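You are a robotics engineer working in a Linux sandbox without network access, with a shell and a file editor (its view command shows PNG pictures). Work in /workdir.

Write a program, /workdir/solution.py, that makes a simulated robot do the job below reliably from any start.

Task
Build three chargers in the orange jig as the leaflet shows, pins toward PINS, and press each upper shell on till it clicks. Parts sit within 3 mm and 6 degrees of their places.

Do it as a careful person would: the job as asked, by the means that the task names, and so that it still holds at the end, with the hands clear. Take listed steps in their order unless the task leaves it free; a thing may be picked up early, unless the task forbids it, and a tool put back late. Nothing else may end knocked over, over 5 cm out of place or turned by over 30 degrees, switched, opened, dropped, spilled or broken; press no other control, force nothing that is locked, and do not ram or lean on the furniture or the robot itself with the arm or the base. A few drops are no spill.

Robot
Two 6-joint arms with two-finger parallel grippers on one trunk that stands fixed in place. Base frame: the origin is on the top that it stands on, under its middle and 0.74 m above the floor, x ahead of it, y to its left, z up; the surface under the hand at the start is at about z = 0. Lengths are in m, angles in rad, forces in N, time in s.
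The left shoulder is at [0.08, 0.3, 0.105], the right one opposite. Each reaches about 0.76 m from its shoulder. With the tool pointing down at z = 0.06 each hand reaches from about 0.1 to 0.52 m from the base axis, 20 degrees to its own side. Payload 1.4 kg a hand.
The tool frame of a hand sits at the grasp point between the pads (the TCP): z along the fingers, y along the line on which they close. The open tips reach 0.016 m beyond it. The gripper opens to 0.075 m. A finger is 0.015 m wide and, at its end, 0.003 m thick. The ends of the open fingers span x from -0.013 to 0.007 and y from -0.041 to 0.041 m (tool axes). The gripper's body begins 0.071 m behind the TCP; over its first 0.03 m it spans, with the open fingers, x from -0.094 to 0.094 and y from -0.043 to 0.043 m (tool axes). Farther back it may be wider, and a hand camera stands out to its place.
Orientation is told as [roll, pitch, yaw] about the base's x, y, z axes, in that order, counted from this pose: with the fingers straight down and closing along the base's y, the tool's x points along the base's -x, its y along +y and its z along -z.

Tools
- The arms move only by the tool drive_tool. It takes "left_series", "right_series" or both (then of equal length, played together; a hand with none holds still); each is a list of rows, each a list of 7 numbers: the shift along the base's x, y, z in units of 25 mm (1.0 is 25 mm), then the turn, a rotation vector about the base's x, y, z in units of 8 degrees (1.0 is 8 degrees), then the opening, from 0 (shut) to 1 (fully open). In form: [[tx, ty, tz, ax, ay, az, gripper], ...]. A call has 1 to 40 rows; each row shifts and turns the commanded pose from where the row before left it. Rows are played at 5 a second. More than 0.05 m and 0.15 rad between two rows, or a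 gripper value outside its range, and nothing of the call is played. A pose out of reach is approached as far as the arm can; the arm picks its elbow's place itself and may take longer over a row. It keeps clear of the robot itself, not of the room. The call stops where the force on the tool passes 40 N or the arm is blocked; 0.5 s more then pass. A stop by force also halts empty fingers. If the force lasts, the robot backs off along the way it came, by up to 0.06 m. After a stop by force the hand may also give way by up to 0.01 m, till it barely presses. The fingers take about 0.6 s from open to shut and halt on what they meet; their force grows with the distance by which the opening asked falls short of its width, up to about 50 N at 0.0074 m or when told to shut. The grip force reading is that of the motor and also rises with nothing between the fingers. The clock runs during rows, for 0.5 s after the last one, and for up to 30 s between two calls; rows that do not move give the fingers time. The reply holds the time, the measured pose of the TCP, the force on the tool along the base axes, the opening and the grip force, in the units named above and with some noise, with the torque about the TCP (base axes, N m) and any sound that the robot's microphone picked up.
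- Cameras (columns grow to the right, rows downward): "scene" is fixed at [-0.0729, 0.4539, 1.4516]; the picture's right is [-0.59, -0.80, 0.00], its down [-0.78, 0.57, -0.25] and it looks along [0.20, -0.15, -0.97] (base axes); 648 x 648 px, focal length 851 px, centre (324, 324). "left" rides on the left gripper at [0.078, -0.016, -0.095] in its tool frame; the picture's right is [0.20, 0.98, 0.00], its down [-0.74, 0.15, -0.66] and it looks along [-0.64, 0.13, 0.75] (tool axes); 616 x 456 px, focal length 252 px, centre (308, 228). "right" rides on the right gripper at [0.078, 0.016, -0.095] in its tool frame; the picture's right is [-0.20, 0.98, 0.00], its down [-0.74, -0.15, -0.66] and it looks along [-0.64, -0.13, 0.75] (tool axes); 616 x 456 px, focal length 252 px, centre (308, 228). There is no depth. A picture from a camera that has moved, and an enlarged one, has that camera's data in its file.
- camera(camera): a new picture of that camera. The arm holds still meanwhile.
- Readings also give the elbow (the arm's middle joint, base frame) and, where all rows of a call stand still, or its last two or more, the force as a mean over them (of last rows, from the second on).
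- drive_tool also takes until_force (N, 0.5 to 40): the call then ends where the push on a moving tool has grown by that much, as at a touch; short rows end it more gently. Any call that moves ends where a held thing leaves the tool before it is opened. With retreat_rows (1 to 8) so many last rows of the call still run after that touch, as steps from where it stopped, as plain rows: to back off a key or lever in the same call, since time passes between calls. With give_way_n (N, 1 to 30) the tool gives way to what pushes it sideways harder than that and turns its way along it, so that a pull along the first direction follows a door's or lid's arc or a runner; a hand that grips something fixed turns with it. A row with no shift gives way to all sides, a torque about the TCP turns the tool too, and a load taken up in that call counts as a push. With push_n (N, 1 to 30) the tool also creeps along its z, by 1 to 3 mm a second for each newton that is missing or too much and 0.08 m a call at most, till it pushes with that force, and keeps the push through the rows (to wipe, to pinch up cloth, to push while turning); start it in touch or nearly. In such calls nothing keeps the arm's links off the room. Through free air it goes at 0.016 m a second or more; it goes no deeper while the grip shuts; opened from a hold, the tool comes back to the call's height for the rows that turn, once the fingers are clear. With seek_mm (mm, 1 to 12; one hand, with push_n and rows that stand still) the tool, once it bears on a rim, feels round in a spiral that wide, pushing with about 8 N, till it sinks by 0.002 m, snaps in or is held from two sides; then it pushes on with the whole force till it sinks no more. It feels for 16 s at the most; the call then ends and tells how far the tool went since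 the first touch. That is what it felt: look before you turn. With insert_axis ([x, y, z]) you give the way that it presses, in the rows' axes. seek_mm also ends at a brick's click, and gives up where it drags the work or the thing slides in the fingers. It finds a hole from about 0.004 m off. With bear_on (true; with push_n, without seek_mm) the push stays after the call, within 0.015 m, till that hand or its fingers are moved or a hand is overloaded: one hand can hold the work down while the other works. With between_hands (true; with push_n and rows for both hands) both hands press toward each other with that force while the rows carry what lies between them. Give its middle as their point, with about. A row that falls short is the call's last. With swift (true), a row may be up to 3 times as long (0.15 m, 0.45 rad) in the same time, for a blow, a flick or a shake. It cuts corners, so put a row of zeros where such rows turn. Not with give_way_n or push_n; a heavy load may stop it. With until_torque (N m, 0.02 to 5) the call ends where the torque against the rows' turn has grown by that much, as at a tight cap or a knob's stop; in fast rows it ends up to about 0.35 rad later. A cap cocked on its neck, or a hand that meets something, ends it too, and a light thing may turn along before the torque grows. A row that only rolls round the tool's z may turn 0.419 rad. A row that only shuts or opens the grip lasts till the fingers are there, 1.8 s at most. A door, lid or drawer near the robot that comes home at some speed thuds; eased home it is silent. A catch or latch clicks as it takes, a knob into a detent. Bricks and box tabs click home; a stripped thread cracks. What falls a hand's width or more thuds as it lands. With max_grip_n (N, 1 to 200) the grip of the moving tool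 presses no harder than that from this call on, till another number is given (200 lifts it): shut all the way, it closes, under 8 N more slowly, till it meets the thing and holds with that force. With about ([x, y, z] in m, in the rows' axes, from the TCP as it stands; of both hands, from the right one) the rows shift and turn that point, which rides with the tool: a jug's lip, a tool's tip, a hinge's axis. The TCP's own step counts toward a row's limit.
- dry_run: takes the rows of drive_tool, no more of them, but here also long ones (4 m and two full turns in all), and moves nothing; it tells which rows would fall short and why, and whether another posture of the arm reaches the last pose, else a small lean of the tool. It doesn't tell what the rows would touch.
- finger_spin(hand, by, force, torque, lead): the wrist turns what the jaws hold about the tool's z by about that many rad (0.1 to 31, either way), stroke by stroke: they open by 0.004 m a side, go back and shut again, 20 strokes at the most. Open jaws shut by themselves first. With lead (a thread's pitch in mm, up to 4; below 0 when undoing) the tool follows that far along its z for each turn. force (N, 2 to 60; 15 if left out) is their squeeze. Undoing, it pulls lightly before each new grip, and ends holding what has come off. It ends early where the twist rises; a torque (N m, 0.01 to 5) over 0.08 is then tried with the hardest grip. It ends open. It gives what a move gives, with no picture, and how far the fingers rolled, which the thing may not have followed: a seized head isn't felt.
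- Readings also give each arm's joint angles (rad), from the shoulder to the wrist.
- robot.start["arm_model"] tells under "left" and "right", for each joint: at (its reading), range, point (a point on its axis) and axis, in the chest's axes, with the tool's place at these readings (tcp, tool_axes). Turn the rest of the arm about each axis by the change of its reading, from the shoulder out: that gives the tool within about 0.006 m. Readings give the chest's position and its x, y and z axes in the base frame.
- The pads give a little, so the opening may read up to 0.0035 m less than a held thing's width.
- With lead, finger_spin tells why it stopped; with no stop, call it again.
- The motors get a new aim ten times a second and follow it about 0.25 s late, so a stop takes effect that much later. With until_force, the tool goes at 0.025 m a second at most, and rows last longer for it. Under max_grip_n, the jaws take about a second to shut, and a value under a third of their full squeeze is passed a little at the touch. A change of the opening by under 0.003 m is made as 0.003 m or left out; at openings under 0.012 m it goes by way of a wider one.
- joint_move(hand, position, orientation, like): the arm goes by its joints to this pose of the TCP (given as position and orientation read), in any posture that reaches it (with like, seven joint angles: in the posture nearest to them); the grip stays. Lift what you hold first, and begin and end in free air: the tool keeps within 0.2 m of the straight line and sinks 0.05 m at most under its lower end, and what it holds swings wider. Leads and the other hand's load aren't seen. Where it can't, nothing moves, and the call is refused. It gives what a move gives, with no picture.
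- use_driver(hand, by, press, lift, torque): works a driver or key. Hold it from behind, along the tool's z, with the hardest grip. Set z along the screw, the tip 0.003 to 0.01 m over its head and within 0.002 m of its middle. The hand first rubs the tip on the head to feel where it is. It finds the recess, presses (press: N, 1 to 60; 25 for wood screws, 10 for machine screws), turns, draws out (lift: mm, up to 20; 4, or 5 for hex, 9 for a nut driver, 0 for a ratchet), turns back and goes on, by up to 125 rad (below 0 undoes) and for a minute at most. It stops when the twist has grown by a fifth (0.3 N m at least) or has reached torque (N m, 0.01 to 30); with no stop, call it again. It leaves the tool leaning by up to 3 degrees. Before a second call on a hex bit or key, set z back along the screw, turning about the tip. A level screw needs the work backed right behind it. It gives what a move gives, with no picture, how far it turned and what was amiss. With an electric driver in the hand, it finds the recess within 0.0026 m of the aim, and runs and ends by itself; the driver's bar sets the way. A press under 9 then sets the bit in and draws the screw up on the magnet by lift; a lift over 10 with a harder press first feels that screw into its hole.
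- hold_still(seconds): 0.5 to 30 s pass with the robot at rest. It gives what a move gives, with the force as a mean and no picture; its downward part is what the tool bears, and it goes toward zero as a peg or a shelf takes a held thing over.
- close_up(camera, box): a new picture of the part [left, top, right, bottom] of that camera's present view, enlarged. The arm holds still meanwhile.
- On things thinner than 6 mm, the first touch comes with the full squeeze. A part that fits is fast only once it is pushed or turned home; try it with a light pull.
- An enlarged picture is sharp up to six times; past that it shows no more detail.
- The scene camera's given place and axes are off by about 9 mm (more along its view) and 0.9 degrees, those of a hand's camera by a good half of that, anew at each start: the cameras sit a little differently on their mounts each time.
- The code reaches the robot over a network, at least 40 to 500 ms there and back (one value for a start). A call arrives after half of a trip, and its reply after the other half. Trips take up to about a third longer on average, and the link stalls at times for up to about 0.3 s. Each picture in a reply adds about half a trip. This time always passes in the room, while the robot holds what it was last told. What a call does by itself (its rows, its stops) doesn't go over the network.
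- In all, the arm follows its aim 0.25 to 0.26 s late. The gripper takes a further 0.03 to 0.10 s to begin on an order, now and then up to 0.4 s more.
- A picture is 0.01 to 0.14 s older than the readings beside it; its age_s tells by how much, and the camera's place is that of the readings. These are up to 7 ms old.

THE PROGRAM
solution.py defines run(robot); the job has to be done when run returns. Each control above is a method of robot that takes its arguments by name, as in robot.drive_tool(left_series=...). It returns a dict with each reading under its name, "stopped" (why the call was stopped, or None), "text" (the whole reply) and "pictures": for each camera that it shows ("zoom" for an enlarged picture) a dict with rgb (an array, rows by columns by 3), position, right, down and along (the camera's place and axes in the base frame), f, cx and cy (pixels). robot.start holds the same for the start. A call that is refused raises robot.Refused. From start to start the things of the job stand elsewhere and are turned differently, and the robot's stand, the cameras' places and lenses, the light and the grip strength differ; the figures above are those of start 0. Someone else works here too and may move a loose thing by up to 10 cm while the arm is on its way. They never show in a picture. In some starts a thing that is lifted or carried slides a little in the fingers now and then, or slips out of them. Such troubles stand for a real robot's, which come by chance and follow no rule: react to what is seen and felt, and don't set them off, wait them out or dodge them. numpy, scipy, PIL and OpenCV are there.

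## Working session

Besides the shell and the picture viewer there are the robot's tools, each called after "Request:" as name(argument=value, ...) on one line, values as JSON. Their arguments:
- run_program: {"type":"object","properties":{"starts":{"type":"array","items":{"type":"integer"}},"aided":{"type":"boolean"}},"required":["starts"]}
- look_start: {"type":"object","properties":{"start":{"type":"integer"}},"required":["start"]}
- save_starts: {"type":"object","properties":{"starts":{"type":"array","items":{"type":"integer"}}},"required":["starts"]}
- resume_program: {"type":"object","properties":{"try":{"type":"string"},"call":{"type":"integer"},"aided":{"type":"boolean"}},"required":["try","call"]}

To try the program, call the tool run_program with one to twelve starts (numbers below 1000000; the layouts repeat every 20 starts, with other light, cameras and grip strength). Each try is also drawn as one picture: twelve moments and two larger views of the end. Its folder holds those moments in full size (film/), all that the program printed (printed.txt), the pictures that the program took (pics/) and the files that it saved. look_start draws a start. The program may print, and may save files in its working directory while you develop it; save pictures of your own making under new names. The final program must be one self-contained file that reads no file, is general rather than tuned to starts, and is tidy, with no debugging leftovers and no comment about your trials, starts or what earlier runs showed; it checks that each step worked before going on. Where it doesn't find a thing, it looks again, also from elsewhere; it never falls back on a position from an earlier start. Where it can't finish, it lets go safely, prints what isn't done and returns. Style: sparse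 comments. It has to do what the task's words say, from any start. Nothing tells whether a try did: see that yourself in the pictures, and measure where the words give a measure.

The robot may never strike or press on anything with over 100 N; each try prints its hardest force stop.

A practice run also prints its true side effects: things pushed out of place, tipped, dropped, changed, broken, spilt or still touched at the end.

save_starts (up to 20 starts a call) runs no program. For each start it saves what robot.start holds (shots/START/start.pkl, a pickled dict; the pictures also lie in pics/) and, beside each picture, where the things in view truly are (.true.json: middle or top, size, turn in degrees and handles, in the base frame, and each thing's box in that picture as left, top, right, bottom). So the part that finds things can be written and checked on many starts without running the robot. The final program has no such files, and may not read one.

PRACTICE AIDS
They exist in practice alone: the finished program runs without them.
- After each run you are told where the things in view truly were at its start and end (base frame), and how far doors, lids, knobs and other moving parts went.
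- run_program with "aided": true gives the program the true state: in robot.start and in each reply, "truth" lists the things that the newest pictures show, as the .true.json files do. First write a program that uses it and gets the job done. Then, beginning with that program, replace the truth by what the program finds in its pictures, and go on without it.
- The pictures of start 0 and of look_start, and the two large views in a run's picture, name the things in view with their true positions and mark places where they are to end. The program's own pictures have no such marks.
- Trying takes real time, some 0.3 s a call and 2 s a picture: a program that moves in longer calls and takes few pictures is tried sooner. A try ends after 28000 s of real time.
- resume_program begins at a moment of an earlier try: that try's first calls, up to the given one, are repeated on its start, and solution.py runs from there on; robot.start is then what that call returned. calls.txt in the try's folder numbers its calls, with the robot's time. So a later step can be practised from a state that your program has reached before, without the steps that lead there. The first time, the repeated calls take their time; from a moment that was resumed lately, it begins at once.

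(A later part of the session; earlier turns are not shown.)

```bash
cd /workdir && cat src/c_vision.py
```

```text
# ---------------------------------------------------------------- vision

# How far a pose may be off in each of its six ways.
RESTING = (8, 8, 2.5, 0.012, 0.012, 0.1)
ASTRAY = (8, 8, 5, 0.02, 0.02, 0.1)
FIRM = (1, 0.5, 1, 0.006, 0.015, 0.008)
SLID = (3, 0.5, 3, 0.012, 0.05, 0.012)
FALLEN = (4, 3, 4, 0.15, 0.12, 0.08)


def tone(rgb):
    return np.log(np.maximum(rgb, 0) + 20.0)


def greenish(rgb):
    return (rgb[..., 1] > 1.35 * rgb[..., 0] + 3) & (rgb[..., 1] > 1.15 * rgb[..., 2])


@dataclass
class Fit:
    at: np.ndarray
    doubt: np.ndarray   # covariance of a shift and turn in the thing's own frame
    share: float        # of the expected edge points, how many were found
    count: int

    @property
    def found(self):
        return self.share * self.count

    @property
    def evidence(self):
        return (self.share - 0.5) * self.count


class View:
    """A picture, the camera's pose, and the things that are expected in it."""

    def __init__(self, raw, camera=None, things=()):
        self.smooth = cv2.GaussianBlur(np.asarray(raw["rgb"], np.float32), (0, 0), 0.7)
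        self.f = raw["f"]
        self.centre = np.array([raw["cx"], raw["cy"]]) - 0.5
        self.size = np.array(self.smooth.shape[1::-1])
        self.told = frame(raw["position"], [raw["right"], raw["down"], raw["along"]])
        self.camera = self.told if camera is None else camera
        self.things = list(things)
        self.gradients = {}

    def project(self, pts):
        pts = put(inv(self.camera), pts)
        return self.f * pts[..., :2] / np.maximum(pts[..., 2:], 1e-3) + self.centre

    def rays(self, uv):
        rays = np.concatenate([(uv - self.centre) / self.f, np.ones(uv.shape[:-1] + (1,))], -1)
        return unit(rays) @ self.camera[:3, :3].T

    def onto(self, uv, height):
        """Where pixels lie on a level plane."""
        rays, eye = self.rays(uv), self.camera[:3, 3]
        return eye + rays * (height - eye[2]) / np.minimum(rays[..., 2:], -0.05)

    def scale(self, at):
        return self.f / np.linalg.norm((at - self.camera)[:3, 3])

    def gap(self, thing, A, B):
        """How far a thing at one pose shows from itself at another, across the line of sight."""
        return np.ptp([self.project(put(at, thing.shape.pts)) for at in (A, B)], axis=0).max() / self.scale(A)

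    def inside(self, uv, margin=0):
        return ((uv >= margin) & (uv <= self.size - 1 - margin)).all(-1)

    def sample(self, uv):
        return cv2.remap(self.smooth, uv.astype(np.float32), None, cv2.INTER_LINEAR, borderMode=cv2.BORDER_REPLICATE)

    def colours(self, pts):
        """The colours at points, and which of them are in the picture."""
        uv = self.project(pts)
        return self.sample(uv.reshape(-1, uv.shape[-2], 2)).reshape(pts.shape), self.inside(uv)

    def trace(self, things, uv):
        """Depth, colour and the number of the thing that each pixel should show."""
        rays = self.rays(uv)
        depth, owner = np.full(len(rays), 1e4), np.full(len(rays), -1)
        colour = np.tile(np.array(GROUND, float), (len(rays), 1))
        for k, thing in enumerate(things):
            d, c = thing.shape.cast(put(inv(thing.at), self.camera[:3, 3]), rays @ thing.at[:3, :3], thing.at[2, :3])
            hit = d < depth
            depth[hit], colour[hit], owner[hit] = d[hit], c[hit], k
        return depth, colour, owner

    def unlikeness(self, thing, at):
        """How much the picture differs from a thing's colours at a pose; more than one if it is mostly hidden."""
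        uv = self.project(put(at, thing.shape.pts))
        blur = 1.3 * self.scale(at) * 40 / np.ptp(uv, axis=0)
        uv = np.dstack(np.meshgrid(*np.linspace(uv.min(0), uv.max(0), 40).T))
        whole = self.trace([Thing(thing.shape, at)], uv.reshape(-1, 2))[2] == 0
        _, colour, owner = self.trace(self.with_thing(thing, at), uv.reshape(-1, 2))
        seen = self.inside(uv) & (owner == 0).reshape(40, 40)
        if seen.sum() <= 0.4 * whole.sum():
            return 2
        soft = lambda rgb: cv2.GaussianBlur(rgb * seen[..., None], (0, 0), blur[0], sigmaY=blur[1])[seen]
        weight = soft(np.ones((40, 40, 3)))
        error = tone(soft(self.sample(uv)) / weight) - tone(soft(colour.reshape(40, 40, 3)) / weight)
        red, green, blue = error.mean(0)
        return np.linalg.norm([error.std(0).mean(), 0.25 * (green + 0.2), 0.2 * (red - blue)])

    def shows(self, part, fit):
        return fit.share > 0.7 and fit.count >= 20 and self.unlikeness(part, fit.at) < part.kind.unlike

    def with_thing(self, thing, at):
        return [Thing(thing.shape, at)] + [t for t in self.things if t is not thing]

    def edge_points(self, shape, at, gap):
        """Points along the edges that face the camera, their normals in the picture, and their edges' numbers."""
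        eye = put(inv(at), self.camera[:3, 3])
        a, b, n1, n2, bevel = np.split(shape.edges, [3, 6, 9, 12], axis=1)
        f1, f2 = ((eye - a) * n1).sum(1), ((eye - a) * n2).sum(1)
        reach = np.linalg.norm(np.cross(unit(b - a), eye - a), axis=1)
        ahead = inv(self.camera) @ at
        seen = (np.maximum(f1, f2) > 0) & (put(ahead, a)[:, 2] > 10) & (put(ahead, b)[:, 2] > 10)
        # A broken edge shows at its outer line against the background, else at its lower line.
        inward = np.where(np.minimum(f1, f2) > 0.05 * reach, n1[:, 2] > n2[:, 2], np.abs(f1) > np.abs(f2))
        shift = -bevel * np.where(inward[:, None], n1, n2)
        a, b = (a + shift)[seen], (b + shift)[seen]
        along = self.project(put(at, b)) - self.project(put(at, a))
        count = ((np.linalg.norm(along, axis=1) - 2) // gap).clip(0, 150).astype(int)
        edge = np.repeat(np.arange(len(a)), count)
        t = (np.arange(len(edge)) - np.repeat(np.cumsum(count) - count, count) + 0.7) / (count[edge] + 0.4)
        pts = a[edge] + t[:, None] * (b - a)[edge]
        keep = self.inside(self.project(put(at, pts)), 4)
        return pts[keep], unit(along[edge])[keep] @ [[0, 1], [-1, 0]], edge[keep]

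    def edges(self, thing, at, gap=None):
        """The edge points of a thing that would show at this pose, with the step in tone across each."""
        gap = gap or np.clip(thing.shape.size.max() * self.scale(at) / 10, 3, 6)
        pts, normal, edge = self.edge_points(thing.shape, at, gap)
        uv, far = self.project(put(at, pts)), np.linalg.norm(put(at, pts) - self.camera[:3, 3], axis=1)
        aside = 1.2 + 0.5 * self.f / far[:, None]
        sides = np.vstack([uv - aside * normal, uv + aside * normal])
        depth, colour, owner = self.trace(self.with_thing(thing, at), sides)
        depth, colour, owner = depth.reshape(2, -1), colour.reshape(2, -1, 3), owner.reshape(2, -1)
        slack = 1.5 + 4 * aside[:, 0] * far / self.f
        mine = ((owner == 0) & (np.abs(depth - far) < slack)).any(0) & (depth.min(0) > far - slack)
        step = tone(colour[1]) - tone(colour[0])
        keep = mine & (np.linalg.norm(step, axis=1) > 0.3)
        return pts[keep], normal[keep], step[keep], edge[keep]

    def hits(self, uv, normal, step, reach):
        """The offsets along each normal at which the expected step peaks, and their quality from 0 to 1."""
        offsets = np.arange(-reach - 1.5, reach + 1.6, 0.5)
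        line = uv[:, None] + offsets[:, None] * normal[:, None]
        along = (normal @ [[0, 1], [-1, 0]])[:, None]
        colour = sum(self.sample(line + s * along) for s in (-2.2, -0.7, 0.7, 2.2)) / 4
        before, after = colour[:, :-4], colour[:, 4:]
        change, way = (after - before) / ((before + after) / 2 + 20), unit(step)[:, None]
        strength = (change * way).sum(2)
        strength = np.minimum(strength, 2 * strength - 0.5 * np.linalg.norm(change, axis=2))
        slope = ((after - before) * way).sum(2)
        left, mid, right = slope[:, :-2], slope[:, 1:-1], slope[:, 2:]
        peak = (mid > left) & (mid >= right) & (mid > 3)
        quality = np.where(peak, strength[:, 1:-1] / (0.12 + 0.2 * np.linalg.norm(step, axis=1)[:, None]), 0).clip(0)
        at = offsets[3:-3] + 0.25 * (left - right) / np.where(peak, left - 2 * mid + right, -1)
        best = np.argsort(-quality, axis=1)[:, :3]
        quality = np.take_along_axis(quality, best, 1)
        quality = quality / np.maximum(quality[:, :1], 1)
        return np.take_along_axis(at, best, 1), np.where(quality > 0.15, quality, 0)

    def fit(self, thing, at, slack, reaches=(7, 4, 2)):
        """Moves a thing from `at` till its edges lie on those pictured; `slack` is its doubt in each of six ways."""
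        x, prior = np.zeros(6), np.diag(1 / np.square(slack))
        for reach in reaches:
            T = at @ pose(x[:3], x[3:])
            pts, normal, step, edge = self.edges(thing, T)
            if len(pts) < 6:
                return Fit(at, np.linalg.inv(prior), 0, 0)
            offsets, quality = self.hits(self.project(put(T, pts)), normal, step, reach)
            J = slopes(lambda d: (self.project(put(T @ pose(d[:3], d[3:]), pts)) * normal).sum(1), 6)
            # The errors along one edge are alike, so a long edge counts for less than its points.
            worth = np.minimum(1, (4 / np.bincount(edge)[edge]) ** 0.5)
            for blur in np.geomspace(0.6 * reach, max(0.6, 0.2 * reach), 7):
                like = quality * np.exp(-0.5 * (offsets / blur) ** 2)
                miss = (like * offsets).sum(1) / (like.sum(1) + 1e-9)
                weight = worth * like.sum(1) / (like.sum(1) + 0.15) / blur ** 2
                H = prior + J.T @ (J * weight[:, None])
                change = np.linalg.solve(H, J.T @ (weight * miss) - prior @ x)
                x, offsets = x + change, offsets - (J @ change)[:, None]
        found = np.minimum(1, 2 * (quality * (np.abs(offsets) < 1.2)).max(1))
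        return Fit(at @ pose(x[:3], x[3:]), np.linalg.inv(H), float(found.mean()), len(pts))

    def scores(self, thing, at, poses, blur):
        """How well the edges that show at one pose fit the picture under each of many poses near it."""
        if blur not in self.gradients:
            soft = tone(cv2.GaussianBlur(self.smooth, (0, 0), blur))
            self.gradients[blur] = np.dstack([cv2.Sobel(soft, cv2.CV_32F, *d) for d in ((1, 0), (0, 1))]) * blur / 3
        pts, normal, step, _ = self.edges(thing, at, gap=3 * blur)
        size = np.linalg.norm(step, axis=1, keepdims=True)
        probe = (normal[:, :, None] * unit(step)[:, None]).reshape(-1, 6) / (0.12 + 0.2 * size)
        scores = []
        for some in np.array_split(poses, len(poses) // 1000 + 1):
            uv = self.project(pts @ some[:, :3, :3].transpose(0, 2, 1) + some[:, None, :3, 3])
            ok = self.inside(uv)
            column, row = np.rint(uv * ok[..., None]).astype(int).transpose(2, 0, 1)
            seen = np.einsum("nkc,kc->nk", self.gradients[blur][row, column], probe.astype(np.float32))
            scores.append((np.tanh(seen) * ok).sum(1) / (len(pts) + 5))
        return np.concatenate(scores)

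    def best_fit(self, thing, groups, slack, blur, most=3):
        """Fits a thing from the likeliest of many poses, which come in groups of similar ones."""
        ranked = []
        for poses in groups:
            scores = self.scores(thing, poses[len(poses) // 2], poses, blur)
            ranked.append((scores.max(), poses[scores.argmax()]))
        ranked.sort(key=lambda entry: -entry[0])
        fits = [self.fit(thing, at, slack, (2.5 * blur, 4, 2)) for _, at in ranked[:most]]
        return max(fits, key=lambda fit: fit.evidence)

    def search(self, thing, at, slack, spread, headings=(0,)):
        """Finds a thing that lies within `spread` of a pose and within 15 degrees of one of the headings."""
        blur = float(np.clip(round(2 * self.scale(at)) / 2, 1, 4))
        step = 1.5 * blur / self.scale(at)
        shifts = np.array([flat(x, y, 0) for x, y, _ in box(span(spread, step), span(spread, step), [0])]) - np.eye(4)
        turns = span(0.27, min(0.13, 3 * step / thing.shape.size.max()))
        groups = [np.concatenate([at @ flat(0, 0, 0, h + turn) + shifts for turn in turns]) for h in headings]
        return self.best_fit(thing, groups, slack, blur, most=4)

    def sweep(self, thing, heading=0):
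        """Finds a big thing from a camera whose own pose is far off."""
        steps = span(0.24, 0.015)
        swings = np.array([self.camera @ pose(turn=s) @ inv(self.camera) for s in box(steps, steps, [0])])
        ray = (thing.at - self.camera)[:3, 3]
        groups = [np.concatenate([swings @ pose(far * ray) @ thing.at @ flat(0, 0, 0, heading + yaw)
                                  for yaw in span(0.11, 0.035)]) for far in (-0.06, 0, 0.06)]
        return self.best_fit(thing, groups, (20, 20, 20, 0.1, 0.1, 0.1), blur=3)

    def slid(self, part, spread, tilt):
        """Fits a part that may have slid and pitched between the fingers."""
        about = pose(part.kind.tips)
        shifts = [pose(s) @ about for s in box(span(spread, 1.5), [0], span(spread, 1.5))]
        groups = [np.array([part.at @ s @ pose(turn=(0, t, 0)) @ inv(about) for s in shifts]) for t in span(tilt, 0.08)]
        return self.best_fit(part, groups, SLID, blur=3)

    def on_level(self, thing, at, height):
        """Fits a thing that stands level at a known height, which pins down how far off it is."""
        top = thing.shape.centre * [1, 1, 2]
        middle = self.onto(self.project(put(at, top)), height + top[2])
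        return self.fit(thing, flat(*middle, yaw_of(at)) @ pose(-top), (1.5, 1, 0.1, 0.003, 0.003, 0.02), (5, 3, 2))

    def patches(self, kind):
        """Poses of the patches that stand out in a kind's tint and have about its size."""
        bright = tone(self.smooth) @ np.array(kind.tint, np.float32)
        length, breadth, height = kind.shape.size
        eye, found = self.camera[:3, 3], []
        for level in np.linspace(np.median(bright), bright.max(), 12)[1:-1]:
            for outline in cv2.findContours((bright > level).astype(np.uint8), cv2.RETR_LIST, cv2.CHAIN_APPROX_SIMPLE)[0]:
                if cv2.contourArea(outline) < 20:
                    continue
                pts = self.onto(outline[:, 0].astype(float), TRAY_FLOOR + 0.6 * height)
                (x, y), sides, _ = cv2.minAreaRect(pts[:, :2].astype(np.float32))
                slant = np.hypot(x - eye[0], y - eye[1]) / eye[2]
                extra = np.sort(sides) - np.sort([length, breadth])
                fits = (extra < 8 + height * slant).all() and max(sides) > 0.8 * max(length, breadth) and extra[0] > -22
                if fits and slant < 1.8 and all(apart(flat(x, y, 0), other) > 5 for other in found):
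                    found.append(flat(x, y, TRAY_FLOOR))
        return found

    def strays(self, thing, spread):
        """Places near a thing's last pose that show its colour rather than those of the known things, best first."""
        u, v = np.meshgrid(span(spread, 1.5), span(spread, 1.5))
        uv = self.project(put(flat(*thing.at[:2, 3], 20, yaw_of(thing.at)), np.dstack([u, v, 0 * u])))
        rgb, uv = self.sample(uv).reshape(-1, 3), uv.reshape(-1, 2)
        _, expected, owner = self.trace(self.things, uv)
        expected[owner < 0] = np.where(greenish(rgb)[:, None], MAT, TRAY)[owner < 0]
        seen = tone(rgb) - np.median((tone(rgb) - tone(expected))[self.inside(uv)], axis=0)
        off = lambda colour: np.linalg.norm(seen - tone(colour), axis=1).clip(0.2, 0.9)
        gain = off(expected) - np.min([off(solid.top) for solid in thing.shape.solids], axis=0)
        gain = (gain.clip(-0.1) * self.inside(uv)).reshape(u.shape)
        length, breadth = thing.shape.size[:2] / 6
        soft = lambda k: cv2.GaussianBlur(gain, (0, 0), k * length, sigmaY=k * breadth, borderType=cv2.BORDER_CONSTANT)
        gain = (soft(1) - 0.7 * soft(2.5)).ravel()
        for _ in range(3):
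            k = gain.argmax()
            if gain[k] > 0.02:
                yield uv[k]
            gain[np.hypot((u - u.flat[k]) / length, (v - v.flat[k]) / breadth).ravel() < 3] = 0

    def leaning(self, thing, pixel, heights):
        """Fits a thing whose middle shows near a pixel and that has turned by up to 60 degrees since its last pose."""
        shape, longest = thing.shape, thing.shape.size.max()
        step = np.clip(longest / 12, 2, 5)
        steps, fine = span(0.25 * longest, step), min(0.125, 3 * step / longest)
        middles = np.array([self.onto(pixel, z) + (x, y, 0) for x, y, z in box(steps, steps, heights)])
        shifts = np.array([pose(middle) for middle in middles]) - np.eye(4)
        turned = lambda turn: pose(turn=turn) @ flat(0, 0, 0, yaw_of(thing.at)) @ pose(-shape.centre)
        turns = [turn for turn in np.array(box(*[span(1, 3 * fine)] * 3)) if np.linalg.norm(turn) < 1]
        groups = (np.concatenate([turned(turn + tweak) + shifts for tweak in box(*[(-fine, 0, fine)] * 3)]) for turn in turns)
        blur = round(step * self.scale(pose(middles[0])) / 1.5)
        return self.polish(thing, self.best_fit(thing, groups, FALLEN, blur, most=20))

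    def polish(self, thing, fit):
        """Starts a fit anew from poses all round it, and keeps the best that stays above the table."""
        kicks = np.vstack([np.diag(FALLEN), -np.diag(FALLEN)])
        for _ in range(3):
            fits = [self.fit(thing, fit.at @ pose(kick[:3], kick[3:]), FALLEN, (10, 5, 2)) for kick in kicks]
            fit = max(fits + [fit], key=lambda f: f.evidence + 2 * min(0, lowest(thing, f.at) + 2))
        return fit
```

```bash
cd /workdir && cat src/d_arm.py; cat x9.py; cat dbg.py
```

```text
# ---------------------------------------------------------------- the arms

class Chain:
    """An arm's kinematics, from the model that the robot gives at the start."""

    JOINTS = [0, 1, 3, 4, 5, 6]
    WEIGHTS = np.array([1, 1, 1, 200, 200, 200])

    def __init__(self, model, chest):
        self.rest = np.array(model["at"])[self.JOINTS]
        self.low, self.high = np.array(model["range"])[self.JOINTS].T
        self.points = put(chest, np.array(model["point"])[self.JOINTS] * 1000)
        self.axes = unit(np.array(model["axis"])[self.JOINTS]) @ chest[:3, :3].T
        self.tool = chest @ frame(model["tcp"], model["tool_axes"])

    def forward(self, q):
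        """The tool's pose, and how each joint shifts and turns it."""
        T, spots = np.eye(4), []
        for point, axis, angle in zip(self.points, self.axes, q - self.rest):
            spots.append((put(T, point), T[:3, :3] @ axis))
            step = pose(turn=axis * angle)
            step[:3, 3] = point - step[:3, :3] @ point
            T = T @ step
        T = T @ self.tool
        points, axes = np.array(spots).transpose(1, 0, 2)
        return T, np.vstack([np.cross(axes, T[:3, 3] - points).T, axes.T])

    def solve(self, goal, q, offset=0):
        """Joint angles for a tool pose, and by how much they miss it; the joints truly stand `offset` further."""
        for _ in range(25):
            T, J = self.forward(q + offset)
            miss = shift_between(T, goal) * self.WEIGHTS
            if np.linalg.norm(miss) < 0.01:
                break
            J = J * self.WEIGHTS[:, None]
            step = np.linalg.solve(J.T @ J + 30 * np.eye(6), J.T @ miss)
            q = np.clip(q + step / max(1, 2.5 * np.abs(step).max()), self.low, self.high)
        return q, np.linalg.norm(miss)


class Arm:
    """Moves a hand to true poses, learning how its readings err and how its joints trail their aim."""

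    # Errors of the readings: the base's shift, the tool's shift, the joints' offsets, the joints' play.
    DOUBT = np.r_[12, 12, 1.5, 2, 2, 2, 0.025, 0.015, 0.02, 0.04, 0.04, 0.04, 0.003, 0.002, 0.002, 0.003, 0.003, 0.003]
    FRICTION = np.array([4, 11, 7, 5, 6, 6]) / 1000
    SCATTER = np.array([1.3, 2.8, 3.2, 2.8, 2, 2]) / 1000
    TRAVEL, SQUEEZE = 80, 32

    def __init__(self, robot, name):
        self.robot, self.name = robot, name
        start = robot.start
        self.chain = Chain(start["arm_model"][name], frame(start["chest position"], start["chest axes"]))
        self.base = self.chain.points[0] * [1, 1, 0]
        self.error, self.doubt = np.zeros(18), np.diag(self.DOUBT ** 2)
        self.sag = self.sag_aloft = np.zeros(6)
        self.friction = self.FRICTION
        self.q = self.q_seen = self.chain.rest
        self.held = self.hold = self.grip = None
        self.clicked, self.clear = False, {}
        self.take(start)
        self.aim, self.opening = self.q, min(self.width, 75)
        self.mount = inv(self.read) @ View(start["pictures"][name]).told

    def call(self, control, **arguments):
        try:
            return getattr(self.robot, control)(**arguments)
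        except self.robot.Refused as refusal:
            raise Trouble(f"{control} was refused: {refusal}") from refusal

    def take(self, reply):
        self.reply = reply
        turn = Rot.from_euler("xyz", reply[self.name + "_orientation"]).as_rotvec()
        self.read = pose(np.array(reply[self.name + "_position"]) * 1000, turn) @ FINGERS_DOWN
        self.q = self.chain.solve(self.read, np.array(reply[self.name + "_joint angles"])[Chain.JOINTS])[0]
        self.width = reply[self.name + "_width"] * 1000
        self.clicked |= any(line.startswith("heard") and ("snap" in line or "click" in line)
                            for line in reply.get("text", "").splitlines())
        if self.held:
            self.held.at = self.tool() @ self.grip

    def holds(self):
        return self.held is not None and -4 < self.width - self.held.kind.width < 2

    def regrip(self, at, play=(20, 1.2, 20, 0.03, 1, 0.015)):
        """Notes where the held part is, as far as the fingers, which keep it square, allow for that."""
        off = twist(self.hold @ inv(self.tool()) @ at).clip(np.negative(play), play)
        self.grip = inv(self.hold) @ pose(off[:3], off[3:])
        self.held.at = self.tool() @ self.grip

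    def tool(self, change=0):
        e = self.error + change
        return pose(e[:3]) @ self.chain.forward(self.q + e[6:12] + e[12:])[0] @ pose(e[3:6])

    def joints_for(self, goal, near=None):
        e = self.error
        if near is None:
            near = np.array([-self.bearing(goal), 0.5, 1.3, 1.3, np.pi / 2, 0])
        return self.chain.solve(pose(-e[:3]) @ goal @ pose(-e[3:6]), near, e[6:12] + e[12:])

    def bearing(self, T):
        return np.arctan2(T[1, 3] - self.base[1], T[0, 3] - self.base[0])

    def reaches(self, goal):
        """Whether the hand gets to a pose with some room to spare, and to travel height over it."""
        outward = np.array([np.cos(self.bearing(goal)), np.sin(self.bearing(goal)), 0])
        inner, aloft = pose(-12 * outward) @ goal, raised(goal, self.TRAVEL - goal[2, 3])
        for T in (pose(15 * outward) @ goal, inner, aloft):
            q, miss = self.joints_for(T)
            if miss > 0.5 or (np.minimum(q - self.chain.low, self.chain.high - q) < 0.06).any():
                return False
        if apart(goal, pose(self.base)) > 290 and goal[0, 3] > 210:
            return True
        key = np.rint(goal[:3] * [10, 10, 10, 0.2]).astype(int).tobytes()
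        if key not in self.clear:
            path = self.line(aloft, 120) + [self.joints_for(inner)[0]]
            reply = self.call("dry_run", **{self.name + "_series": self.rows(path, split=False)})
            self.clear[key] = "robot's body" not in reply["text"]
        return self.clear[key]

    def learn(self, thing_at, fit, ways=slice(6)):
        """Corrects the readings by a thing of known pose that was fitted from the present camera pose."""
        in_tool = inv(self.tool()) @ fit.at
        miss = lambda change: twist(inv(self.tool(change) @ in_tool) @ thing_at)[ways]
        noise = (fit.doubt + np.diag([0.1, 0.1, 0.1, 0.001, 0.001, 0.001]) ** 2)[ways, ways]
        change = np.zeros(18)
        for _ in range(2):
            H = slopes(lambda d: miss(change + d), 18)
            gain = self.doubt @ H.T @ np.linalg.inv(H @ self.doubt @ H.T + noise)
            change = gain @ (H @ change - miss(change))
        self.error, self.doubt = self.error + change, self.doubt - gain @ H @ self.doubt

    def picture(self, focus=None):
        """A view through the hand's camera, enlarged on the points given."""
        kept = np.r_[np.ones(12), 0.8 * np.exp(-np.abs(self.q - self.q_seen).max() / 0.2) * np.ones(6)]
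        self.error, self.q_seen = kept * self.error, self.q
        self.doubt = self.doubt * np.outer(kept, kept) + np.diag((1.0002 - kept ** 2) * self.DOUBT ** 2)
        if focus is None:
            raw = self.call("camera", camera=self.name)["pictures"][self.name]
        else:
            whole = View(self.robot.start["pictures"][self.name], self.tool() @ self.mount)
            uv = whole.project(focus)
            half = whole.size / 2 * np.clip(((np.ptp(uv, axis=0) + 30) / whole.size).max(), 0.4, 1)
            middle = np.clip((uv.min(0) + uv.max(0)) / 2, half, whole.size - half)
            corners = [int(round(v)) for v in np.r_[middle - half, middle + half]]
            raw = self.call("close_up", camera=self.name, box=corners)["pictures"]["zoom"]
        return View(raw, self.tool() @ self.mount, [Thing(finger_shape(self.width), self.tool())])

    def calibrate(self):
        """Finds how the camera sits on the hand from the outline of the fingers; tells whether they showed well."""
        for opening, shift in ((75, 6), (30, 1), (75, 0.5)):
            self.open(opening)
            view = self.picture(put(self.tool(), box((7, -20), (-48, 48), (FINGERTIP, -25))))
            fingers = view.things[0]
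            steps = span(2.5 * shift, 1.5)
            shifts = box(steps, steps, [0])
            groups = [np.array([pose(view.camera[:3, :3] @ np.add(s, (0, 0, z))) @ fingers.at for s in shifts])
                      for z in span(2 * shift, 3)]
            fit = view.best_fit(fingers, groups, [shift] * 3 + [0.004] * 3, blur=3)
            if fit.share < 0.65:
                return False
            self.mount = inv(fit.at) @ view.camera
        return True

    def rows(self, path, split=True):
        """The rows that take the aim through joint angles."""
        rows, last = [], self.chain.forward(self.aim)[0]
        for q in path:
            T = self.chain.forward(q)[0]
            step = shift_between(last, T)
            parts = 1 + split * int(max(np.linalg.norm(step[:3]) / 45, np.linalg.norm(step[3:]) / 0.14))
            rows += [np.r_[step[:3] / 25 / parts, np.degrees(step[3:]) / 8 / parts, self.opening / 75].tolist()] * parts
            last = T
        return rows

    def play(self, path, opening=None, lag=40, **options):
        """Drives the aim through joint angles and then sets the fingers; the hand may end `lag` off its aim."""
        path = np.clip(path, self.chain.low + 0.01, self.chain.high - 0.01)
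        rows = self.rows(path)
        self.aim, self.opening = path[-1], self.opening if opening is None else opening
        rows.append([0] * 6 + [self.opening / 75])
        short = False
        for first in range(0, len(rows), 40):
            self.take(self.call("drive_tool", **{self.name + "_series": rows[first:first + 40]}, **options))
            short |= "out of reach" in self.reply["text"]
            if self.reply["stopped"]:
                self.aim = self.q
                raise Trouble(f"the {self.name} arm {self.reply['stopped']}")
        off = np.linalg.norm(shift_between(self.read, self.chain.forward(self.aim)[0]) * Chain.WEIGHTS)
        if short or off > lag:
            self.aim = self.q + self.sag
        if off > lag:
            raise Trouble(f"the {self.name} arm fell short")

    def reach_for(self, q, joints=True, via=(), free=True):
        """Moves the chosen joints to q, aiming beyond it by their friction."""
        start = self.q
        way = np.sign(q - (via[-1] if len(via) else start)) * joints
        aim = np.where(joints, q + self.sag + way * self.friction, start + self.sag)
        self.play([v + self.sag for v in via] + [aim], lag=25 if free else 45)
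        if free:
            short = np.clip((q - self.q) * joints, -0.015, 0.015)
            self.sag = np.clip(self.sag + 0.35 * short, -0.04, 0.04)
            self.friction = np.clip(self.friction + 0.1 * way * short, 0.4 * self.FRICTION, 2.5 * self.FRICTION)

    def line(self, goal, speed, start=None):
        """Joint angles on the way to a pose, swinging round the arm's base; `speed` is in mm a row."""
        q = self.q if start is None else start
        ends = [self.chain.forward(j)[0] for j in (q, self.joints_for(goal)[0])]
        bearings = [self.bearing(T) for T in ends]
        A, B = [flat(0, 0, 0, -b) @ pose(-self.base) @ T for b, T in zip(bearings, ends)]
        step, swing = shift_between(A, B), bearings[1] - bearings[0]
        yaws = [yaw_of(T @ FINGERS_DOWN) for T in (A, B)]
        lean = twist(inv(flat(0, 0, 0, -yaws[0]) @ A) @ flat(0, 0, 0, -yaws[1]) @ B)[3:]
        length = np.linalg.norm(np.r_[step[:3], swing * max(A[0, 3], B[0, 3]), 250 * np.diff(yaws), 250 * lean])
        path = []
        for t in np.linspace(0, 1, int(1.3 * length / speed) + 2)[1:]:
            t = t - 0.6 * np.sin(2 * np.pi * t) / (2 * np.pi)
            T = flat(0, 0, 0, t * (yaws[1] - yaws[0])) @ A @ pose(turn=t * lean)
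            T[:3, 3] = A[:3, 3] + t * step[:3]
            q = self.chain.solve(flat(*self.base, bearings[0] + t * swing) @ T, q)[0]
            path.append(q)
        return path

    def go(self, goal, speed=6, free=True):
        path = self.line(goal, speed)
        self.reach_for(path[-1], via=path[:-1], free=free)

    def travel(self, goal):
        """Goes up to travel height, across, and down to the goal."""
        path = [self.q]
        if self.tool()[2, 3] < self.TRAVEL - 5:
            path += self.line(raised(self.tool(), self.TRAVEL - self.tool()[2, 3]), 14)
        path += self.line(raised(goal, max(0, self.TRAVEL - goal[2, 3])), 28, path[-1])
        if goal[2, 3] < self.TRAVEL:
            path += self.line(goal, 12, path[-1])
        self.reach_for(path[-1], via=path[1:-1])
        self.sag_aloft = self.sag

    def miss(self, goal, point):
        return shift_between(self.tool() @ point, goal @ point)

    def nudge(self, goal, point, weights, free=True):
        """A small step toward a pose, by those joints that promise the least error at `point` of the tool."""
        if np.linalg.norm(self.miss(goal, point) * [1, 1, 1, 100, 100, 100]) > 20:
            return self.go(goal, free=free)
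        T, J = self.chain.forward(self.q)
        J[:3] += np.cross(J[3:].T, T[:3, :3] @ point[:3, 3]).T
        J, miss = J * np.array(weights)[:, None], self.miss(goal, point) * weights
        options = []
        for joints in np.array(list(itertools.product((False, True), repeat=6)))[1:]:
            step = np.linalg.lstsq(J * joints, miss, rcond=None)[0]
            scatter = np.square(J * joints * self.SCATTER).sum()
            options.append((np.square(J @ step - miss).sum() + scatter, step, joints))
        _, step, joints = min(options, key=lambda option: option[0])
        rest = shift_between(self.tool(np.pad(step, 6)) @ point, goal @ point) * weights
        self.reach_for(self.q + step + np.linalg.lstsq(J * joints, rest, rcond=None)[0], joints, free=free)

    def settle(self, goal, point, weights, tries=6, free=True):
        """Nudges till the weighted error is under one."""
        for _ in range(tries):
            if np.linalg.norm(self.miss(goal, point) * weights) < 1:
                break
            self.nudge(goal, point, weights, free)

    def creep(self, goal, point, weights):
        """Goes down to a pose in short steps, each corrected sideways, unless something holds the hand up."""
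        depth = max(0, -self.miss(goal, point)[2])
        for height in np.linspace(depth, 0, int(depth / 3.2) + 2)[1:]:
            self.nudge(raised(goal, height), point, weights * [1, 1, 2, 2, 2, 1], free=False)
            if self.miss(raised(goal, height), point)[2] < -6:
                break

    def press(self, force):
        """Pushes down, harder step by step, till it clicks or the push reaches `force`, and lifts off."""
        top = self.chain.forward(self.aim)[0]
        below = lambda depth: self.chain.solve(raised(top, -depth), self.aim)[0]
        for depth in range(20, 100, 6):
            self.play([below(depth)] * 3, lag=150)
            if self.clicked or self.reply[self.name + "_force"][2] > force:
                break
        self.play([below(d) for d in np.linspace(depth, -12, 8)])

    def open(self, opening):
        if abs(opening - self.opening) > 1:
            self.play([self.q + self.sag], opening, max_grip_n=self.SQUEEZE)



import random as _rnd
_VAR = dict(
 A=dict(tilt=(0.095, 0.055), z=12.1, snug=(0.5, 1.7), steps=((11, 0.6), (9.5, 0.2), (7.8, 0), (7.3, 0))),
 B=dict(tilt=(0.095, 0.055), z=11.6, snug=(1.0, 1.2), steps=((10.2, 1), (8.6, 0.9), (7.6, 0.45), (7.0, 0))),
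 C=dict(tilt=(0.125, 0.07), z=12.2, snug=(1.2, 1.2), steps=((10.4, 1), (8.6, 0.9), (7.6, 0.45), (7.0, 0))),
)
_hood = Station.hood
def _hood2(s, arm, bay):
    if bay not in s.__dict__.setdefault("_tested", set()):
        s._tested.add(bay)
        side = np.sign(put(inv(s.seat(UPPER, bay)), arm.base)[1])
        weights = UPPER.weights * [1, 1, 2, 1, 2.2, 1]
        order = _rnd.Random().sample(list(_VAR), 3); order += order[::-1]
        for name in order:
            v = _VAR[name]
            tilt, wide, snug = np.array([-v["tilt"][0] * side, -v["tilt"][1], 0]), (-2.2, 2.2 * side), np.array(v["snug"]) * [1, -side]
            hand = lambda xy, height, share=1: s.hand_for(arm, bay, pose((*xy, height), share * tilt))
            s.steer(arm, bay, pose((*wide, v["z"] + 5.2), tilt))
            _log("GOSTART", name)
            arm.nudge(hand(wide, v["z"]), arm.grip, weights)
            arm.settle(hand(snug, v["z"]), arm.grip, weights, tries=3, free=False)
            for height, share in v["steps"]:
                arm.nudge(hand(snug, height, share), arm.grip, weights, free=False)
            s.sight_bay(arm, bay, arm.held)
            first = twist(inv(s.seat(UPPER, bay)) @ arm.held.at)
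            if first[2] > 7.5:
                arm.nudge(hand(first[:2], 6, 0), arm.grip, weights, free=False)
                s.sight_bay(arm, bay, arm.held)
            _log("GO", name, arm.name[0], bay, _f(first * [1, -side, 1, -side, 1, -side]), "|", _f(twist(inv(s.seat(UPPER, bay)) @ arm.held.at) * [1, -side, 1, -side, 1, -side]))
            arm.go(raised(arm.tool(), (s.hand_for(arm, bay, flat(0, 0, 18)) - arm.tool())[2, 3]), 4, free=False)
        s.hooded.add(bay)
    _hood(s, arm, bay)
Station.hood = _hood2
_sh = Station.shifted
def _sh2(s, view, bay, shield):
    seat = s.seat(SHIELD, bay)
    f = max([view.on_level(shield, seat @ flat(x, 0, 0), seat[2, 3]) for x in span(6, 1.5)], key=lambda f: f.evidence)
    _log("SHIELDAT", bay, _f(twist(inv(seat) @ f.at)), round(f.share, 2))
    return _sh(s, view, bay, shield)
Station.shifted = _sh2


# ---- development hooks
import pickle as _pk, time as _time, sys as _sys, traceback as _tb
np.set_printoptions(precision=2, suppress=True, linewidth=200)
_LOG = open("log.txt", "w"); _T0 = _time.time(); _REC = dict(calls=[], fits=[]); _N = [0]
def _log(*a): print(f"{_N[0]:4d} {_time.time()-_T0:6.0f}", *a, file=_LOG, flush=True)
_K = np.array([1, 1, 1, 1e3, 1e3, 1e3])
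def _f(v): return " ".join(f"{x:.1f}" if i < 3 else f"{x:.0f}" for i, x in enumerate(np.asarray(v) * _K))
class _Robot:
    def __init__(s, r):
        s.r, s.start, s.Refused = r, r.start, r.Refused
        _REC["start"] = {k: v for k, v in r.start.items()}
    def __getattr__(s, name):
        def call(**kw):
            rep = getattr(s.r, name)(**kw); _N[0] += 1
            rec = dict(rep); rec["pictures"] = {k: {a: b for a, b in p.items() if a != "rgb"} for k, p in rep.get("pictures", {}).items()}
            _REC["calls"].append((name, kw, rec))
            for p in rep.get("pictures", {}).values(): p["n"] = _N[0]
            ex = [l for l in rep["text"].split("\n") if l and not l.startswith(("left_", "right_", "chest", "time_s")) and "joints allow" not in l]
            if ex and name not in ("camera", "close_up", "dry_run"): _log("  TEXT", ex, rep["stopped"])
            return rep
        return call
def _wrap(cls, name, after=None, before=None):
    f = getattr(cls, name)
    def g(self, *a, **k):
        if before: before(self, *a, **k)
        r = f(self, *a, **k)
        if after: after(self, r, *a, **k)
        return r
    setattr(cls, name, g)
def _name(t): return t.kind.name if t.kind else "jig" if len(t.shape.solids) > 20 else "fingers"
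_depth = [0]
def _vinit(s, r, raw, *a, **k): s.n = raw.get("n", 0)
_wrap(View, "__init__", _vinit)
def _rec(s, thing, fit, how):
    _REC["fits"].append(dict(n=s.n, name=_name(thing), at=fit.at, was=thing.at, share=fit.share, count=fit.count, camera=s.camera, how=how,
        things=[(_name(t), t.at) for t in s.things if t is not thing], width=2 * (s.things[0].shape.pts[:, 1].max() - 28) if s.things else 0))
    _log(f"    {how} #{s.n} {_name(thing)} {fit.share:.2f}/{fit.count} at {fit.at[:3,3]} d {_f(twist(inv(thing.at) @ fit.at))}")
def _b(s, *a, **k): _depth[0] += 1
def _a(s, r, thing, *a, **k):
    _depth[0] -= 1
    if s.f > 300 or r.share > 0.65 or not thing.kind: _rec(s, thing, r, "best")
_wrap(View, "best_fit", _a, _b)
_wrap(View, "fit", lambda s, r, thing, *a, **k: _depth[0] or _rec(s, thing, r, "fit"))
_wrap(Station, "hand_for", lambda s, r, arm, bay, off: setattr(arm, "_seat", s.seat(arm.held.kind, bay)))
def _rf(s, r, q, joints=True, via=(), free=True):
    if s.held and hasattr(s, "_seat") and apart(s._seat, s.held.at) < 20:
        return _log(f"   {s.name[0]} move{len(via)} {''.join(str(int(j)) for j in np.ones(6)*joints)} OFF {_f(twist(inv(s._seat) @ s.held.at))} miss {_f(shift_between(s.read, s.chain.forward(q)[0]))} F {s.reply[s.name+'_force']}")
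    _log(f"   {s.name[0]} move{len(via)} {''.join(str(int(j)) for j in np.ones(6)*joints)} at {s.tool()[:3,3].round(1)} miss {_f(shift_between(s.read, s.chain.forward(q)[0]))} | dq {((q-s.q)*1e3).round()} sag {(s.sag*1e3).round()} F {s.reply[s.name+'_force']} w {s.width:.1f}")
_wrap(Arm, "reach_for", _rf)
_wrap(Arm, "open", lambda s, r, o: _log(f"   {s.name[0]} open {o} -> {s.width:.1f} {s.reply[s.name+'_gripper_force']}"))
_wrap(Arm, "calibrate", lambda s, r: _log("mount", _f(twist(s.mount))))
for _m in ("pick", "insert", "set_down", "release", "stock", "stopover", "find_jig", "close", "recover", "hood", "confirm", "hunt", "peek"):
    if hasattr(Station, _m):
        _wrap(Station, _m, before=lambda s, *a, _m=_m, **k: _log(_m.upper(), *[getattr(x, "name", None) or (_name(x) + str(x.at[:3, 3]) if isinstance(x, Thing) else x if isinstance(x, int) else "") for x in a]))
_wrap(Station, "sight_bay", lambda s, r, arm, bay, part: _log(f"  bay {bay} {part.kind.name} off {_f(twist(inv(s.seat(part.kind, bay)) @ part.at))}" + (f" grip {_f(twist(inv(hold(part.kind, 0, 0)  ) @ inv(arm.grip)))}" if arm.held else "")))
_wrap(Station, "seated", lambda s, r, arm, view, bay: _log(f"  SEATED {r} {_f(twist(inv(s.seat(arm.held.kind, bay)) @ arm.held.at))}"))
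_wrap(View, "unlikeness", lambda s, r, thing, at: s.f > 300 and _log(f"      unlike #{s.n} {thing.kind.name} {r:.2f} yaw {yaw_of(at):.2f}"))
_wrap(Station, "confirm", lambda s, r, arm, bay, part: _log(f"  CONFIRMED {_f(twist(inv(s.seat(part.kind, bay)) @ part.at))}"))
_wrap(Station, "spot", lambda s, r, view, *a: _log("SPOT", [(p.kind.name[:3], *p.at[:3, 3].round().astype(int).tolist()) for p in s.loose]))
def _strays(s, thing, spread):
    _REC.setdefault("hunts", []).append(dict(n=s.n, name=_name(thing), was=thing.at, camera=s.camera, things=[(_name(t), t.at) for t in s.things], width=2 * (s.things[0].shape.pts[:, 1].max() - 28)))
_wrap(View, "strays", before=_strays)
_wrap(Station, "shifted", lambda s, r, view, bay, sh: _log("  SHIFTED", r, _f(twist(inv(s.seat(SHIELD, bay)) @ sh.at))))
_wrap(Arm, "press", lambda s, r, f: _log("PRESSED", s.clicked, s.tool()[:3, 3]))
_run = run
_print = print
def print(*a, **k):
    if "file" not in k: _log("PRINT", *a)
    _print(*a, **k)
def run(robot):
    try: _run(_Robot(robot))
    except BaseException: _log(_tb.format_exc()); raise
    finally: _pk.dump(_REC, open("rec.pkl", "wb")); _print(f"real {_time.time()-_T0:.0f} s, cpu {_time.process_time():.0f} s")
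```

```bash
cd /workdir && cat tmp/ab.py && python tmp/ab.py 033 -v | grep -E "^ ?B|B " | head -80; cat src/b_things.py
```

```text
import re,glob,sys,numpy as np
np.set_printoptions(precision=1,suppress=True,linewidth=200)
from collections import defaultdict
R=defaultdict(list)
for f in sorted(glob.glob(f'runs/{sys.argv[1]}_start*/log.txt')):
    line=''; lastbay=None
    for l in open(f):
        m=re.search(r' GO (\w) (\w) (\d) (.*) \| (.*)',l)
        if m:
            a=np.array(m.group(4).split(),float); b=np.array(m.group(5).split(),float)
            ok=b[2]<8.3
            R[m.group(1)].append((ok,a,b,m.group(2),f[9:-8]))
            if m.group(3)!=lastbay: line+=f" | {m.group(2)}{m.group(3)} "; lastbay=m.group(3)
            line+=m.group(1) if ok else m.group(1).lower()
        m=re.search(r'SHIELDAT (\d) (\S+) (\S+) .* (\S+)$',l)
        if m and lastbay: line+=f" [{m.group(2)},{m.group(3)}]"
    print(f[9:-8],line)
for k in sorted(R):
    v=R[k]; print(k,sum(x[0] for x in v),len(v),'ok mean',np.mean([x[1] for x in v if x[0]],0),np.std([x[1] for x in v if x[0]],0))
    if '-v' in sys.argv:
        for x in v:
            if not x[0]: print('    ',x[4],x[3],x[1][:5],x[2][:5])
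start104  | r2 CABBAC [-0.7,0.5] | r1 baCcaB [-4.1,0.5] [-0.5,-1.1] [-0.5,0.1] | l0 ABCCBA [-0.1,-0.9]
start17  | r2 CABBAC [1.2,-0.5] | r1 BAcCAB [0.0,1.4] | l0 aCBBCA [0.5,-1.1]
start68  | r2 aCbBCa [0.1,0.8] [0.2,0.8] [1.1,1.0] | l1 BACCAB [0.6,-0.5] | l0 CabBAC [-2.4,1.1] [0.1,-0.4]
start71  | l0 CABBAC [-0.7,0.7] | l1 BCAACB [-0.3,0.0] | l2 ACBBCA [0.7,-0.8]
start80  | l1 BACCAB [-1.5,-0.7] | l0 BCAACb [-3.2,-1.4] [-0.7,0.1] | l2 CABBAc [-1.4,-1.1]
start86  | l1 CABBAc [-2.4,-1.1] [-0.2,0.0] | l0 BACCAB [-1.3,0.6] [-1.3,0.7] | l2 cBAABC [0.4,-1.0]
start89  | r2 CBAABC [-0.3,-0.5] | r1 BcaACB [-0.3,0.4] | l0 CABBAC [-0.4,-0.7]
start98  | r1 ABCCBA [-0.2,-0.3] | r0 ACBBcA [2.4,1.4] [-0.5,-0.7] [-0.7,-0.0] [-0.1,0.8] | r2 BCAACB [0.5,0.2]
B 55 60 ok mean [ 1.4  1.   6.9  9.8 -2.1 -1.1] [ 1.2  0.8  1.1 16.8  7.3  3.8]
# ---------------------------------------------------------------- the things

GROUND, DARK, WHITE, GREY = (48, 78, 66), (45, 44, 43), (215, 215, 210), (125, 125, 122)
MAT, TRAY = (45, 120, 78), (50, 55, 65)
TRAY_FLOOR, JIG_TOP, BAYS = 4, 12, (78, 0, -78)
FINGERTIP = 16
FINGERS_DOWN = pose(turn=(0, np.pi, 0))


def ring(u, v, radius):
    return [(u + radius * np.cos(a), v + radius * np.sin(a)) for a in (np.arange(10) + 0.5) * np.pi / 5]


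def upright(outline, heights):
    return [(x, y, z) for x, y in outline for z in heights]


def jig_shape():
    solids = [Solid(box((-72, 77.8), (-117.9, 117.9), (-JIG_TOP, 0)), (200, 100, 50), (120, 60, 30), (1, 1))]
    post = [(0, 0), (4, 0), (4, 15.8), (1.6, 15.8), (0, 12.8)]
    for bay, sx, sy in box(BAYS, (-1, 1), (-1, 1)):
        for pts in ([(sx * x, bay + sy * (23.5 + u), z) for u, z in post for x in (40, 60)],
                    [(sx * (56 + u), bay + sy * y, z) for u, z in post for y in (16.5, 23.5)]):
            solids.append(Solid(pts, (40, 40, 42), (25, 25, 27)))
    return Shape(solids)


def lower_shape():
    wall, height = (WHITE, GREY, (0.2, 0.2)), (0, 10)
    solids = [Solid(box((-36, 36), (-16, 16), (2, 2.1)), (185, 185, 182), GREY, track=False),
              Solid(box((-53.5, 53.5), (-21.3, 21.3), (0, 2)), GREY, track=False)]
    for s in (-1, 1):
        solids += [Solid(box((-55.6, 55.6), (s * 21.3, s * 23.15), height), *wall),
                   Solid(box((s * 53.2, s * 55.6), (-21.3, 21.3), height), *wall),
                   Solid(box((40.3, 53.2), (s * 16.2, s * 21.3), height), WHITE, GREY, track="top"),
                   Solid(box((-53.2, -40.3), (s * 10, s * 21.3), height), WHITE, GREY, track="top"),
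                   Solid(box((s * 38.8, s * 40.3), (-21.3, 21.3), (0, 7.8)), WHITE, GREY, track=False)]
    return Shape(solids)


def board_shape():
    blue, metal = (40, 110, 210), (165, 170, 185)
    cans = [(-31.15, 9.75, 15, 3.45, (30, 120, 105)), (26.6, -2.35, 17.6, 3.3, (60, 50, 65)),
            (20.4, -12.85, 17.8, 3.3, (60, 50, 65))]
    marked = [(box((-38, 38), (-20, 20), (0, 1.6)), (205, 190, 125), (90, 85, 50)),
              (box((-15.3, -0.65), (-11.25, 5.05), (14.8, 15.8)), DARK),
              (box((-12.9, -2.5), (-8.4, 2.3), (15.8, 16)), (240, 230, 110)),
              (box((12.6, 18.8), (-4.75, 4.75), (1.6, 4.9)), DARK),
              (box((-10, -3.6), (11.6, 16.3), (1.6, 4.9)), DARK)]
    marked += [(upright(ring(x, y, 1.03 * r), (z - 0.05, z)), metal) for x, y, z, r, _ in cans]
    plain = [(box((-16.3, 0), (-12, 5.8), (1.6, 14.8)), (110, 110, 55)), (box((-20, 4), (-10.7, 4.7), (1.6, 4)), DARK),
             (box((-11, 2.5), (-17.3, -14.5), (1.6, 9.5)), blue), (box((-32.5, -26.5), (-1, 2), (1.6, 9)), blue),
             (upright(ring(15.1, 9.7, 2.3), (1.6, 10.7)), (60, 70, 80))]
    plain += [(upright(ring(x, y, r + 1.4), (1.6, z - 0.05)), colour) for x, y, z, r, colour in cans]
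    return Shape([Solid(*piece, track="top") for piece in marked] + [Solid(*piece, track=False) for piece in plain])


def pin_shape():
    solids = [Solid(box((-5.8, 5.8), (-16, 16), (0, 20)), (125, 125, 132), (80, 78, 78), (0.5, 1.2))]
    for s in (-1, 1):
        solids += [Solid(box((-4, 2.07), (s * 7.43, s * 11.54), (20, 20.2)), (130, 95, 30)),
                   Solid([(x, y, z) for y, z in ring(s * 9.5, 12, 1.7) for x in (5.8, 24.5)], (135, 135, 135))]
    return Shape(solids)


def port_shape():
    return Shape([Solid(box((-5.8, 5.8), (-9, 9), (0, 19.9)), (55, 105, 185), (28, 58, 120), (0.5, 1.2)),
                  Solid(box((-8.3, -5.8), (-6.94, 6.94), (7.9, 13.5)), (130, 135, 150), (20, 20, 20), track=False),
                  Solid(box((-8.35, -8), (-5.8, 5.8), (9.7, 13.5)), (135, 135, 135), track=False)])


def shield_shape():
    legs = [Solid(box((-11.85, 11.85), (s * 18.6, s * 19.85), (0, 15.5)), GROUND, track=False) for s in (-1, 1)]
    return Shape([Solid(box((-11.85, 11.85), (-19.85, 19.85), (15.5, 17)), (140, 140, 140), GROUND, track="top")] + legs)


def upper_shape():
    arrow = upright([(-43, 0), (-32.3, 8.9), (-32.3, -8.9)], (17, 17.05))
    return Shape([Solid(box((-55.55, 55.55), (-23.05, 23.05), (0, 17)), WHITE, GREY, (0.3, 0)),
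                  Solid(arrow, (50, 95, 195), track="top")])


def finger_shape(opening):
    levels = [(FINGERTIP, (7, -4.8), (0, 2.95)), (-9, (6.5, -26.5), (0.5, 7.4)), (-48, (6.8, -59.4), (3.2, 22.9))]
    solids = [Solid(box((-60, 12), (-opening / 2 - 28, opening / 2 + 28), (-100, -48)), DARK, track=False)]
    for s in (-1, 1):
        cuts = [box(xs, [s * (opening / 2 + y) for y in ys], [z]) for z, xs, ys in levels]
        solids += [Solid(cuts[0] + cuts[1], DARK), Solid(cuts[1] + cuts[2], DARK)]
    return Shape(solids)


@dataclass(eq=False)
class Kind:
    name: str
    shape: Shape
    seat: tuple     # its origin in the lower shell's frame
    entry: float    # how far over its seat it meets its guides
    drop: float     # how far over its seat it may be let go
    tips: tuple     # where the fingertips go
    width: float
    unlike: float   # how much a picture of it may differ from its rough colours
    tint: tuple = (1, 0, 0)

    @property
    def weights(self):
        """How much an error in each of the six ways counts over its seat."""
        return np.array([1, 1, 0.5, 25, 25, max(25, self.shape.size[0] / 2)]) / 0.7


LOWER = Kind("lower shell", lower_shape(), (0, 0, 0), 15.8, 5, (0, 0, 2), 46.3, 0.26)
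BOARD = Kind("board", board_shape(), (0, 0, 3.5), 6.5, 3.2, (-7, -3, 11.6), 17.8, 0.34)
PIN = Kind("pin block", pin_shape(), (46.6, 0, 2), 8, 4, (-1, 0, 10), 32, 0.21)
PORT = Kind("port block", port_shape(), (-46.6, 0, 2), 8, 4, (-1, 0, 10), 18, 0.28, (-0.5, -0.5, 1))
SHIELD = Kind("heat shield", shield_shape(), (-7.3, 0, 5.1), 5, 2.6, (0, 0, 7.5), 40, 0.18)
UPPER = Kind("upper shell", upper_shape(), (0, 0, 10.7), 5.1, 4.4, (0, 0, 3), 46.1, 0.2)
STEPS = (LOWER, BOARD, PIN, PORT, SHIELD, UPPER)


@dataclass(eq=False)
class Thing:
    shape: Shape
    at: np.ndarray
    kind: Kind = None
    home: np.ndarray = None   # where it last stood
    fallen: bool = False
    lost: bool = False


def corners(thing, margin=0):
    return np.vstack([put(thing.at, thing.shape.pts) + d for d in box((-margin, margin), (-margin, margin), [0])])


def lowest(thing, at):
    return put(at, thing.shape.pts)[:, 2].min()


def covers(thing, at):
    return (np.abs(put(inv(thing.at), at[:3, 3]) - thing.shape.centre)[:2] < thing.shape.size[:2] / 2 + 3).all()
```

```bash
cd /workdir && python tmp/ab.py 033 -v | sed -n '/^A /,$p'; grep -h " GO B" runs/033_start*/log.txt | awk '{print $5,$6,$7,$8,$9,$10,$11}' | sort -k4 -n | column -c 200
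```

```text
A 50 60 ok mean [ 1.   1.3  7.7 13.5 -8.2 -2.5] [0.9 0.6 1.  9.2 7.5 3.7]
     start104 r [  2.6   2.   11.6  38.  -10. ] [  2.6   2.1  11.6  38.  -11. ]
     start104 r [ 2.1  1.   8.9 12.  -3. ] [ 1.9  1.1  8.3 13.  -1. ]
     start17 l [  1.1   1.    9.   18.  -13. ] [  1.7   1.4   8.8  17.  -16. ]
     start63 l [  3.2   0.9   9.1  14.  -23. ] [  3.6   0.9   8.9  15.  -21. ]
     start63 l [  2.1   1.    9.6  20.  -19. ] [  3.    0.9   9.1  21.  -21. ]
     start68 r [ 1.5  1.9 10.1 10.  -4. ] [ 1.4  1.9 10.2 13.  -5. ]
     start68 r [ 1.9  2.9 10.3 15.  -3. ] [ 1.8  3.  10.3 14.  -4. ]
     start68 l [-0.9  2.2  9.9 29.  -7. ] [ -1.   3.  10.  14. -10.]
     start89 r [ 1.1  2.8 10.8 18.  -7. ] [ 0.8  2.8 10.6 14.  -2. ]
     start94 r [  0.1   2.5  10.9  26.  -11. ] [ 0.1  2.7 10.8 24.  -9. ]
B 55 60 ok mean [ 1.4  1.   6.9  9.8 -2.1 -1.1] [ 1.2  0.8  1.1 16.8  7.3  3.8]
     start104 r [ 0.5  1.9  9.9 25.  -3. ] [ 0.2  1.4  8.5 24.  -1. ]
     start68 r [ 2.4  2.   9.   6.  -1. ] [ 2.5  2.1  9.   6.  -2. ]
     start68 l [ 1.6 -0.6 10.7  2.  -3. ] [ 1.6 -0.1 10.7  4.   1. ]
     start80 l [ -0.1   2.8  10.7   3.  -29. ] [ -0.2   3.8  10.1  10.  -23. ]
     start94 r [  2.3   2.2  10.4  10.  -10. ] [  2.3   2.2  10.4  10.  -10. ]
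C 51 60 ok mean [ 1.7  0.8  7.   4.1 -0.4 -0.8] [1.  0.9 1.3 6.7 7.5 3. ]
     start104 r [ 3.2  1.   9.8 10.  -8. ] [ 2.8  0.9  8.5  8.  -3. ]
     start17 r [ 1.7  2.8  8.7 20.   0. ] [ 1.7  2.9  8.6 18.   1. ]
     start80 l [ 0.8  3.7  9.6 17.  -2. ] [ 0.9  3.8  9.6 16.   2. ]
     start86 l [ 0.6  2.6  9.8 17.  -3. ] [ 0.4  4.1  9.5 14.  -2. ]
     start86 l [ 3.8  1.5  8.7 -2.  -5. ] [ 4.6  1.7  8.5 -1.  -7. ]
     start89 r [ 3.3  1.3  8.5  8.  -5. ] [ 3.6  1.7  8.3  9.  -6. ]
     start94 r [ 2.4  1.9 10.5  5.  -8. ] [ 2.6  1.8 10.3  3.  -7. ]
     start94 r [ 1.6  1.6 10.9 11.  -2. ] [ 2.7  1.6 10.2 14.  -9. ]
     start98 r [ 1.6  0.9 10.7 17.   6. ] [ 1.4  3.6  9.8 36.   4. ]bash: column: command not found
```

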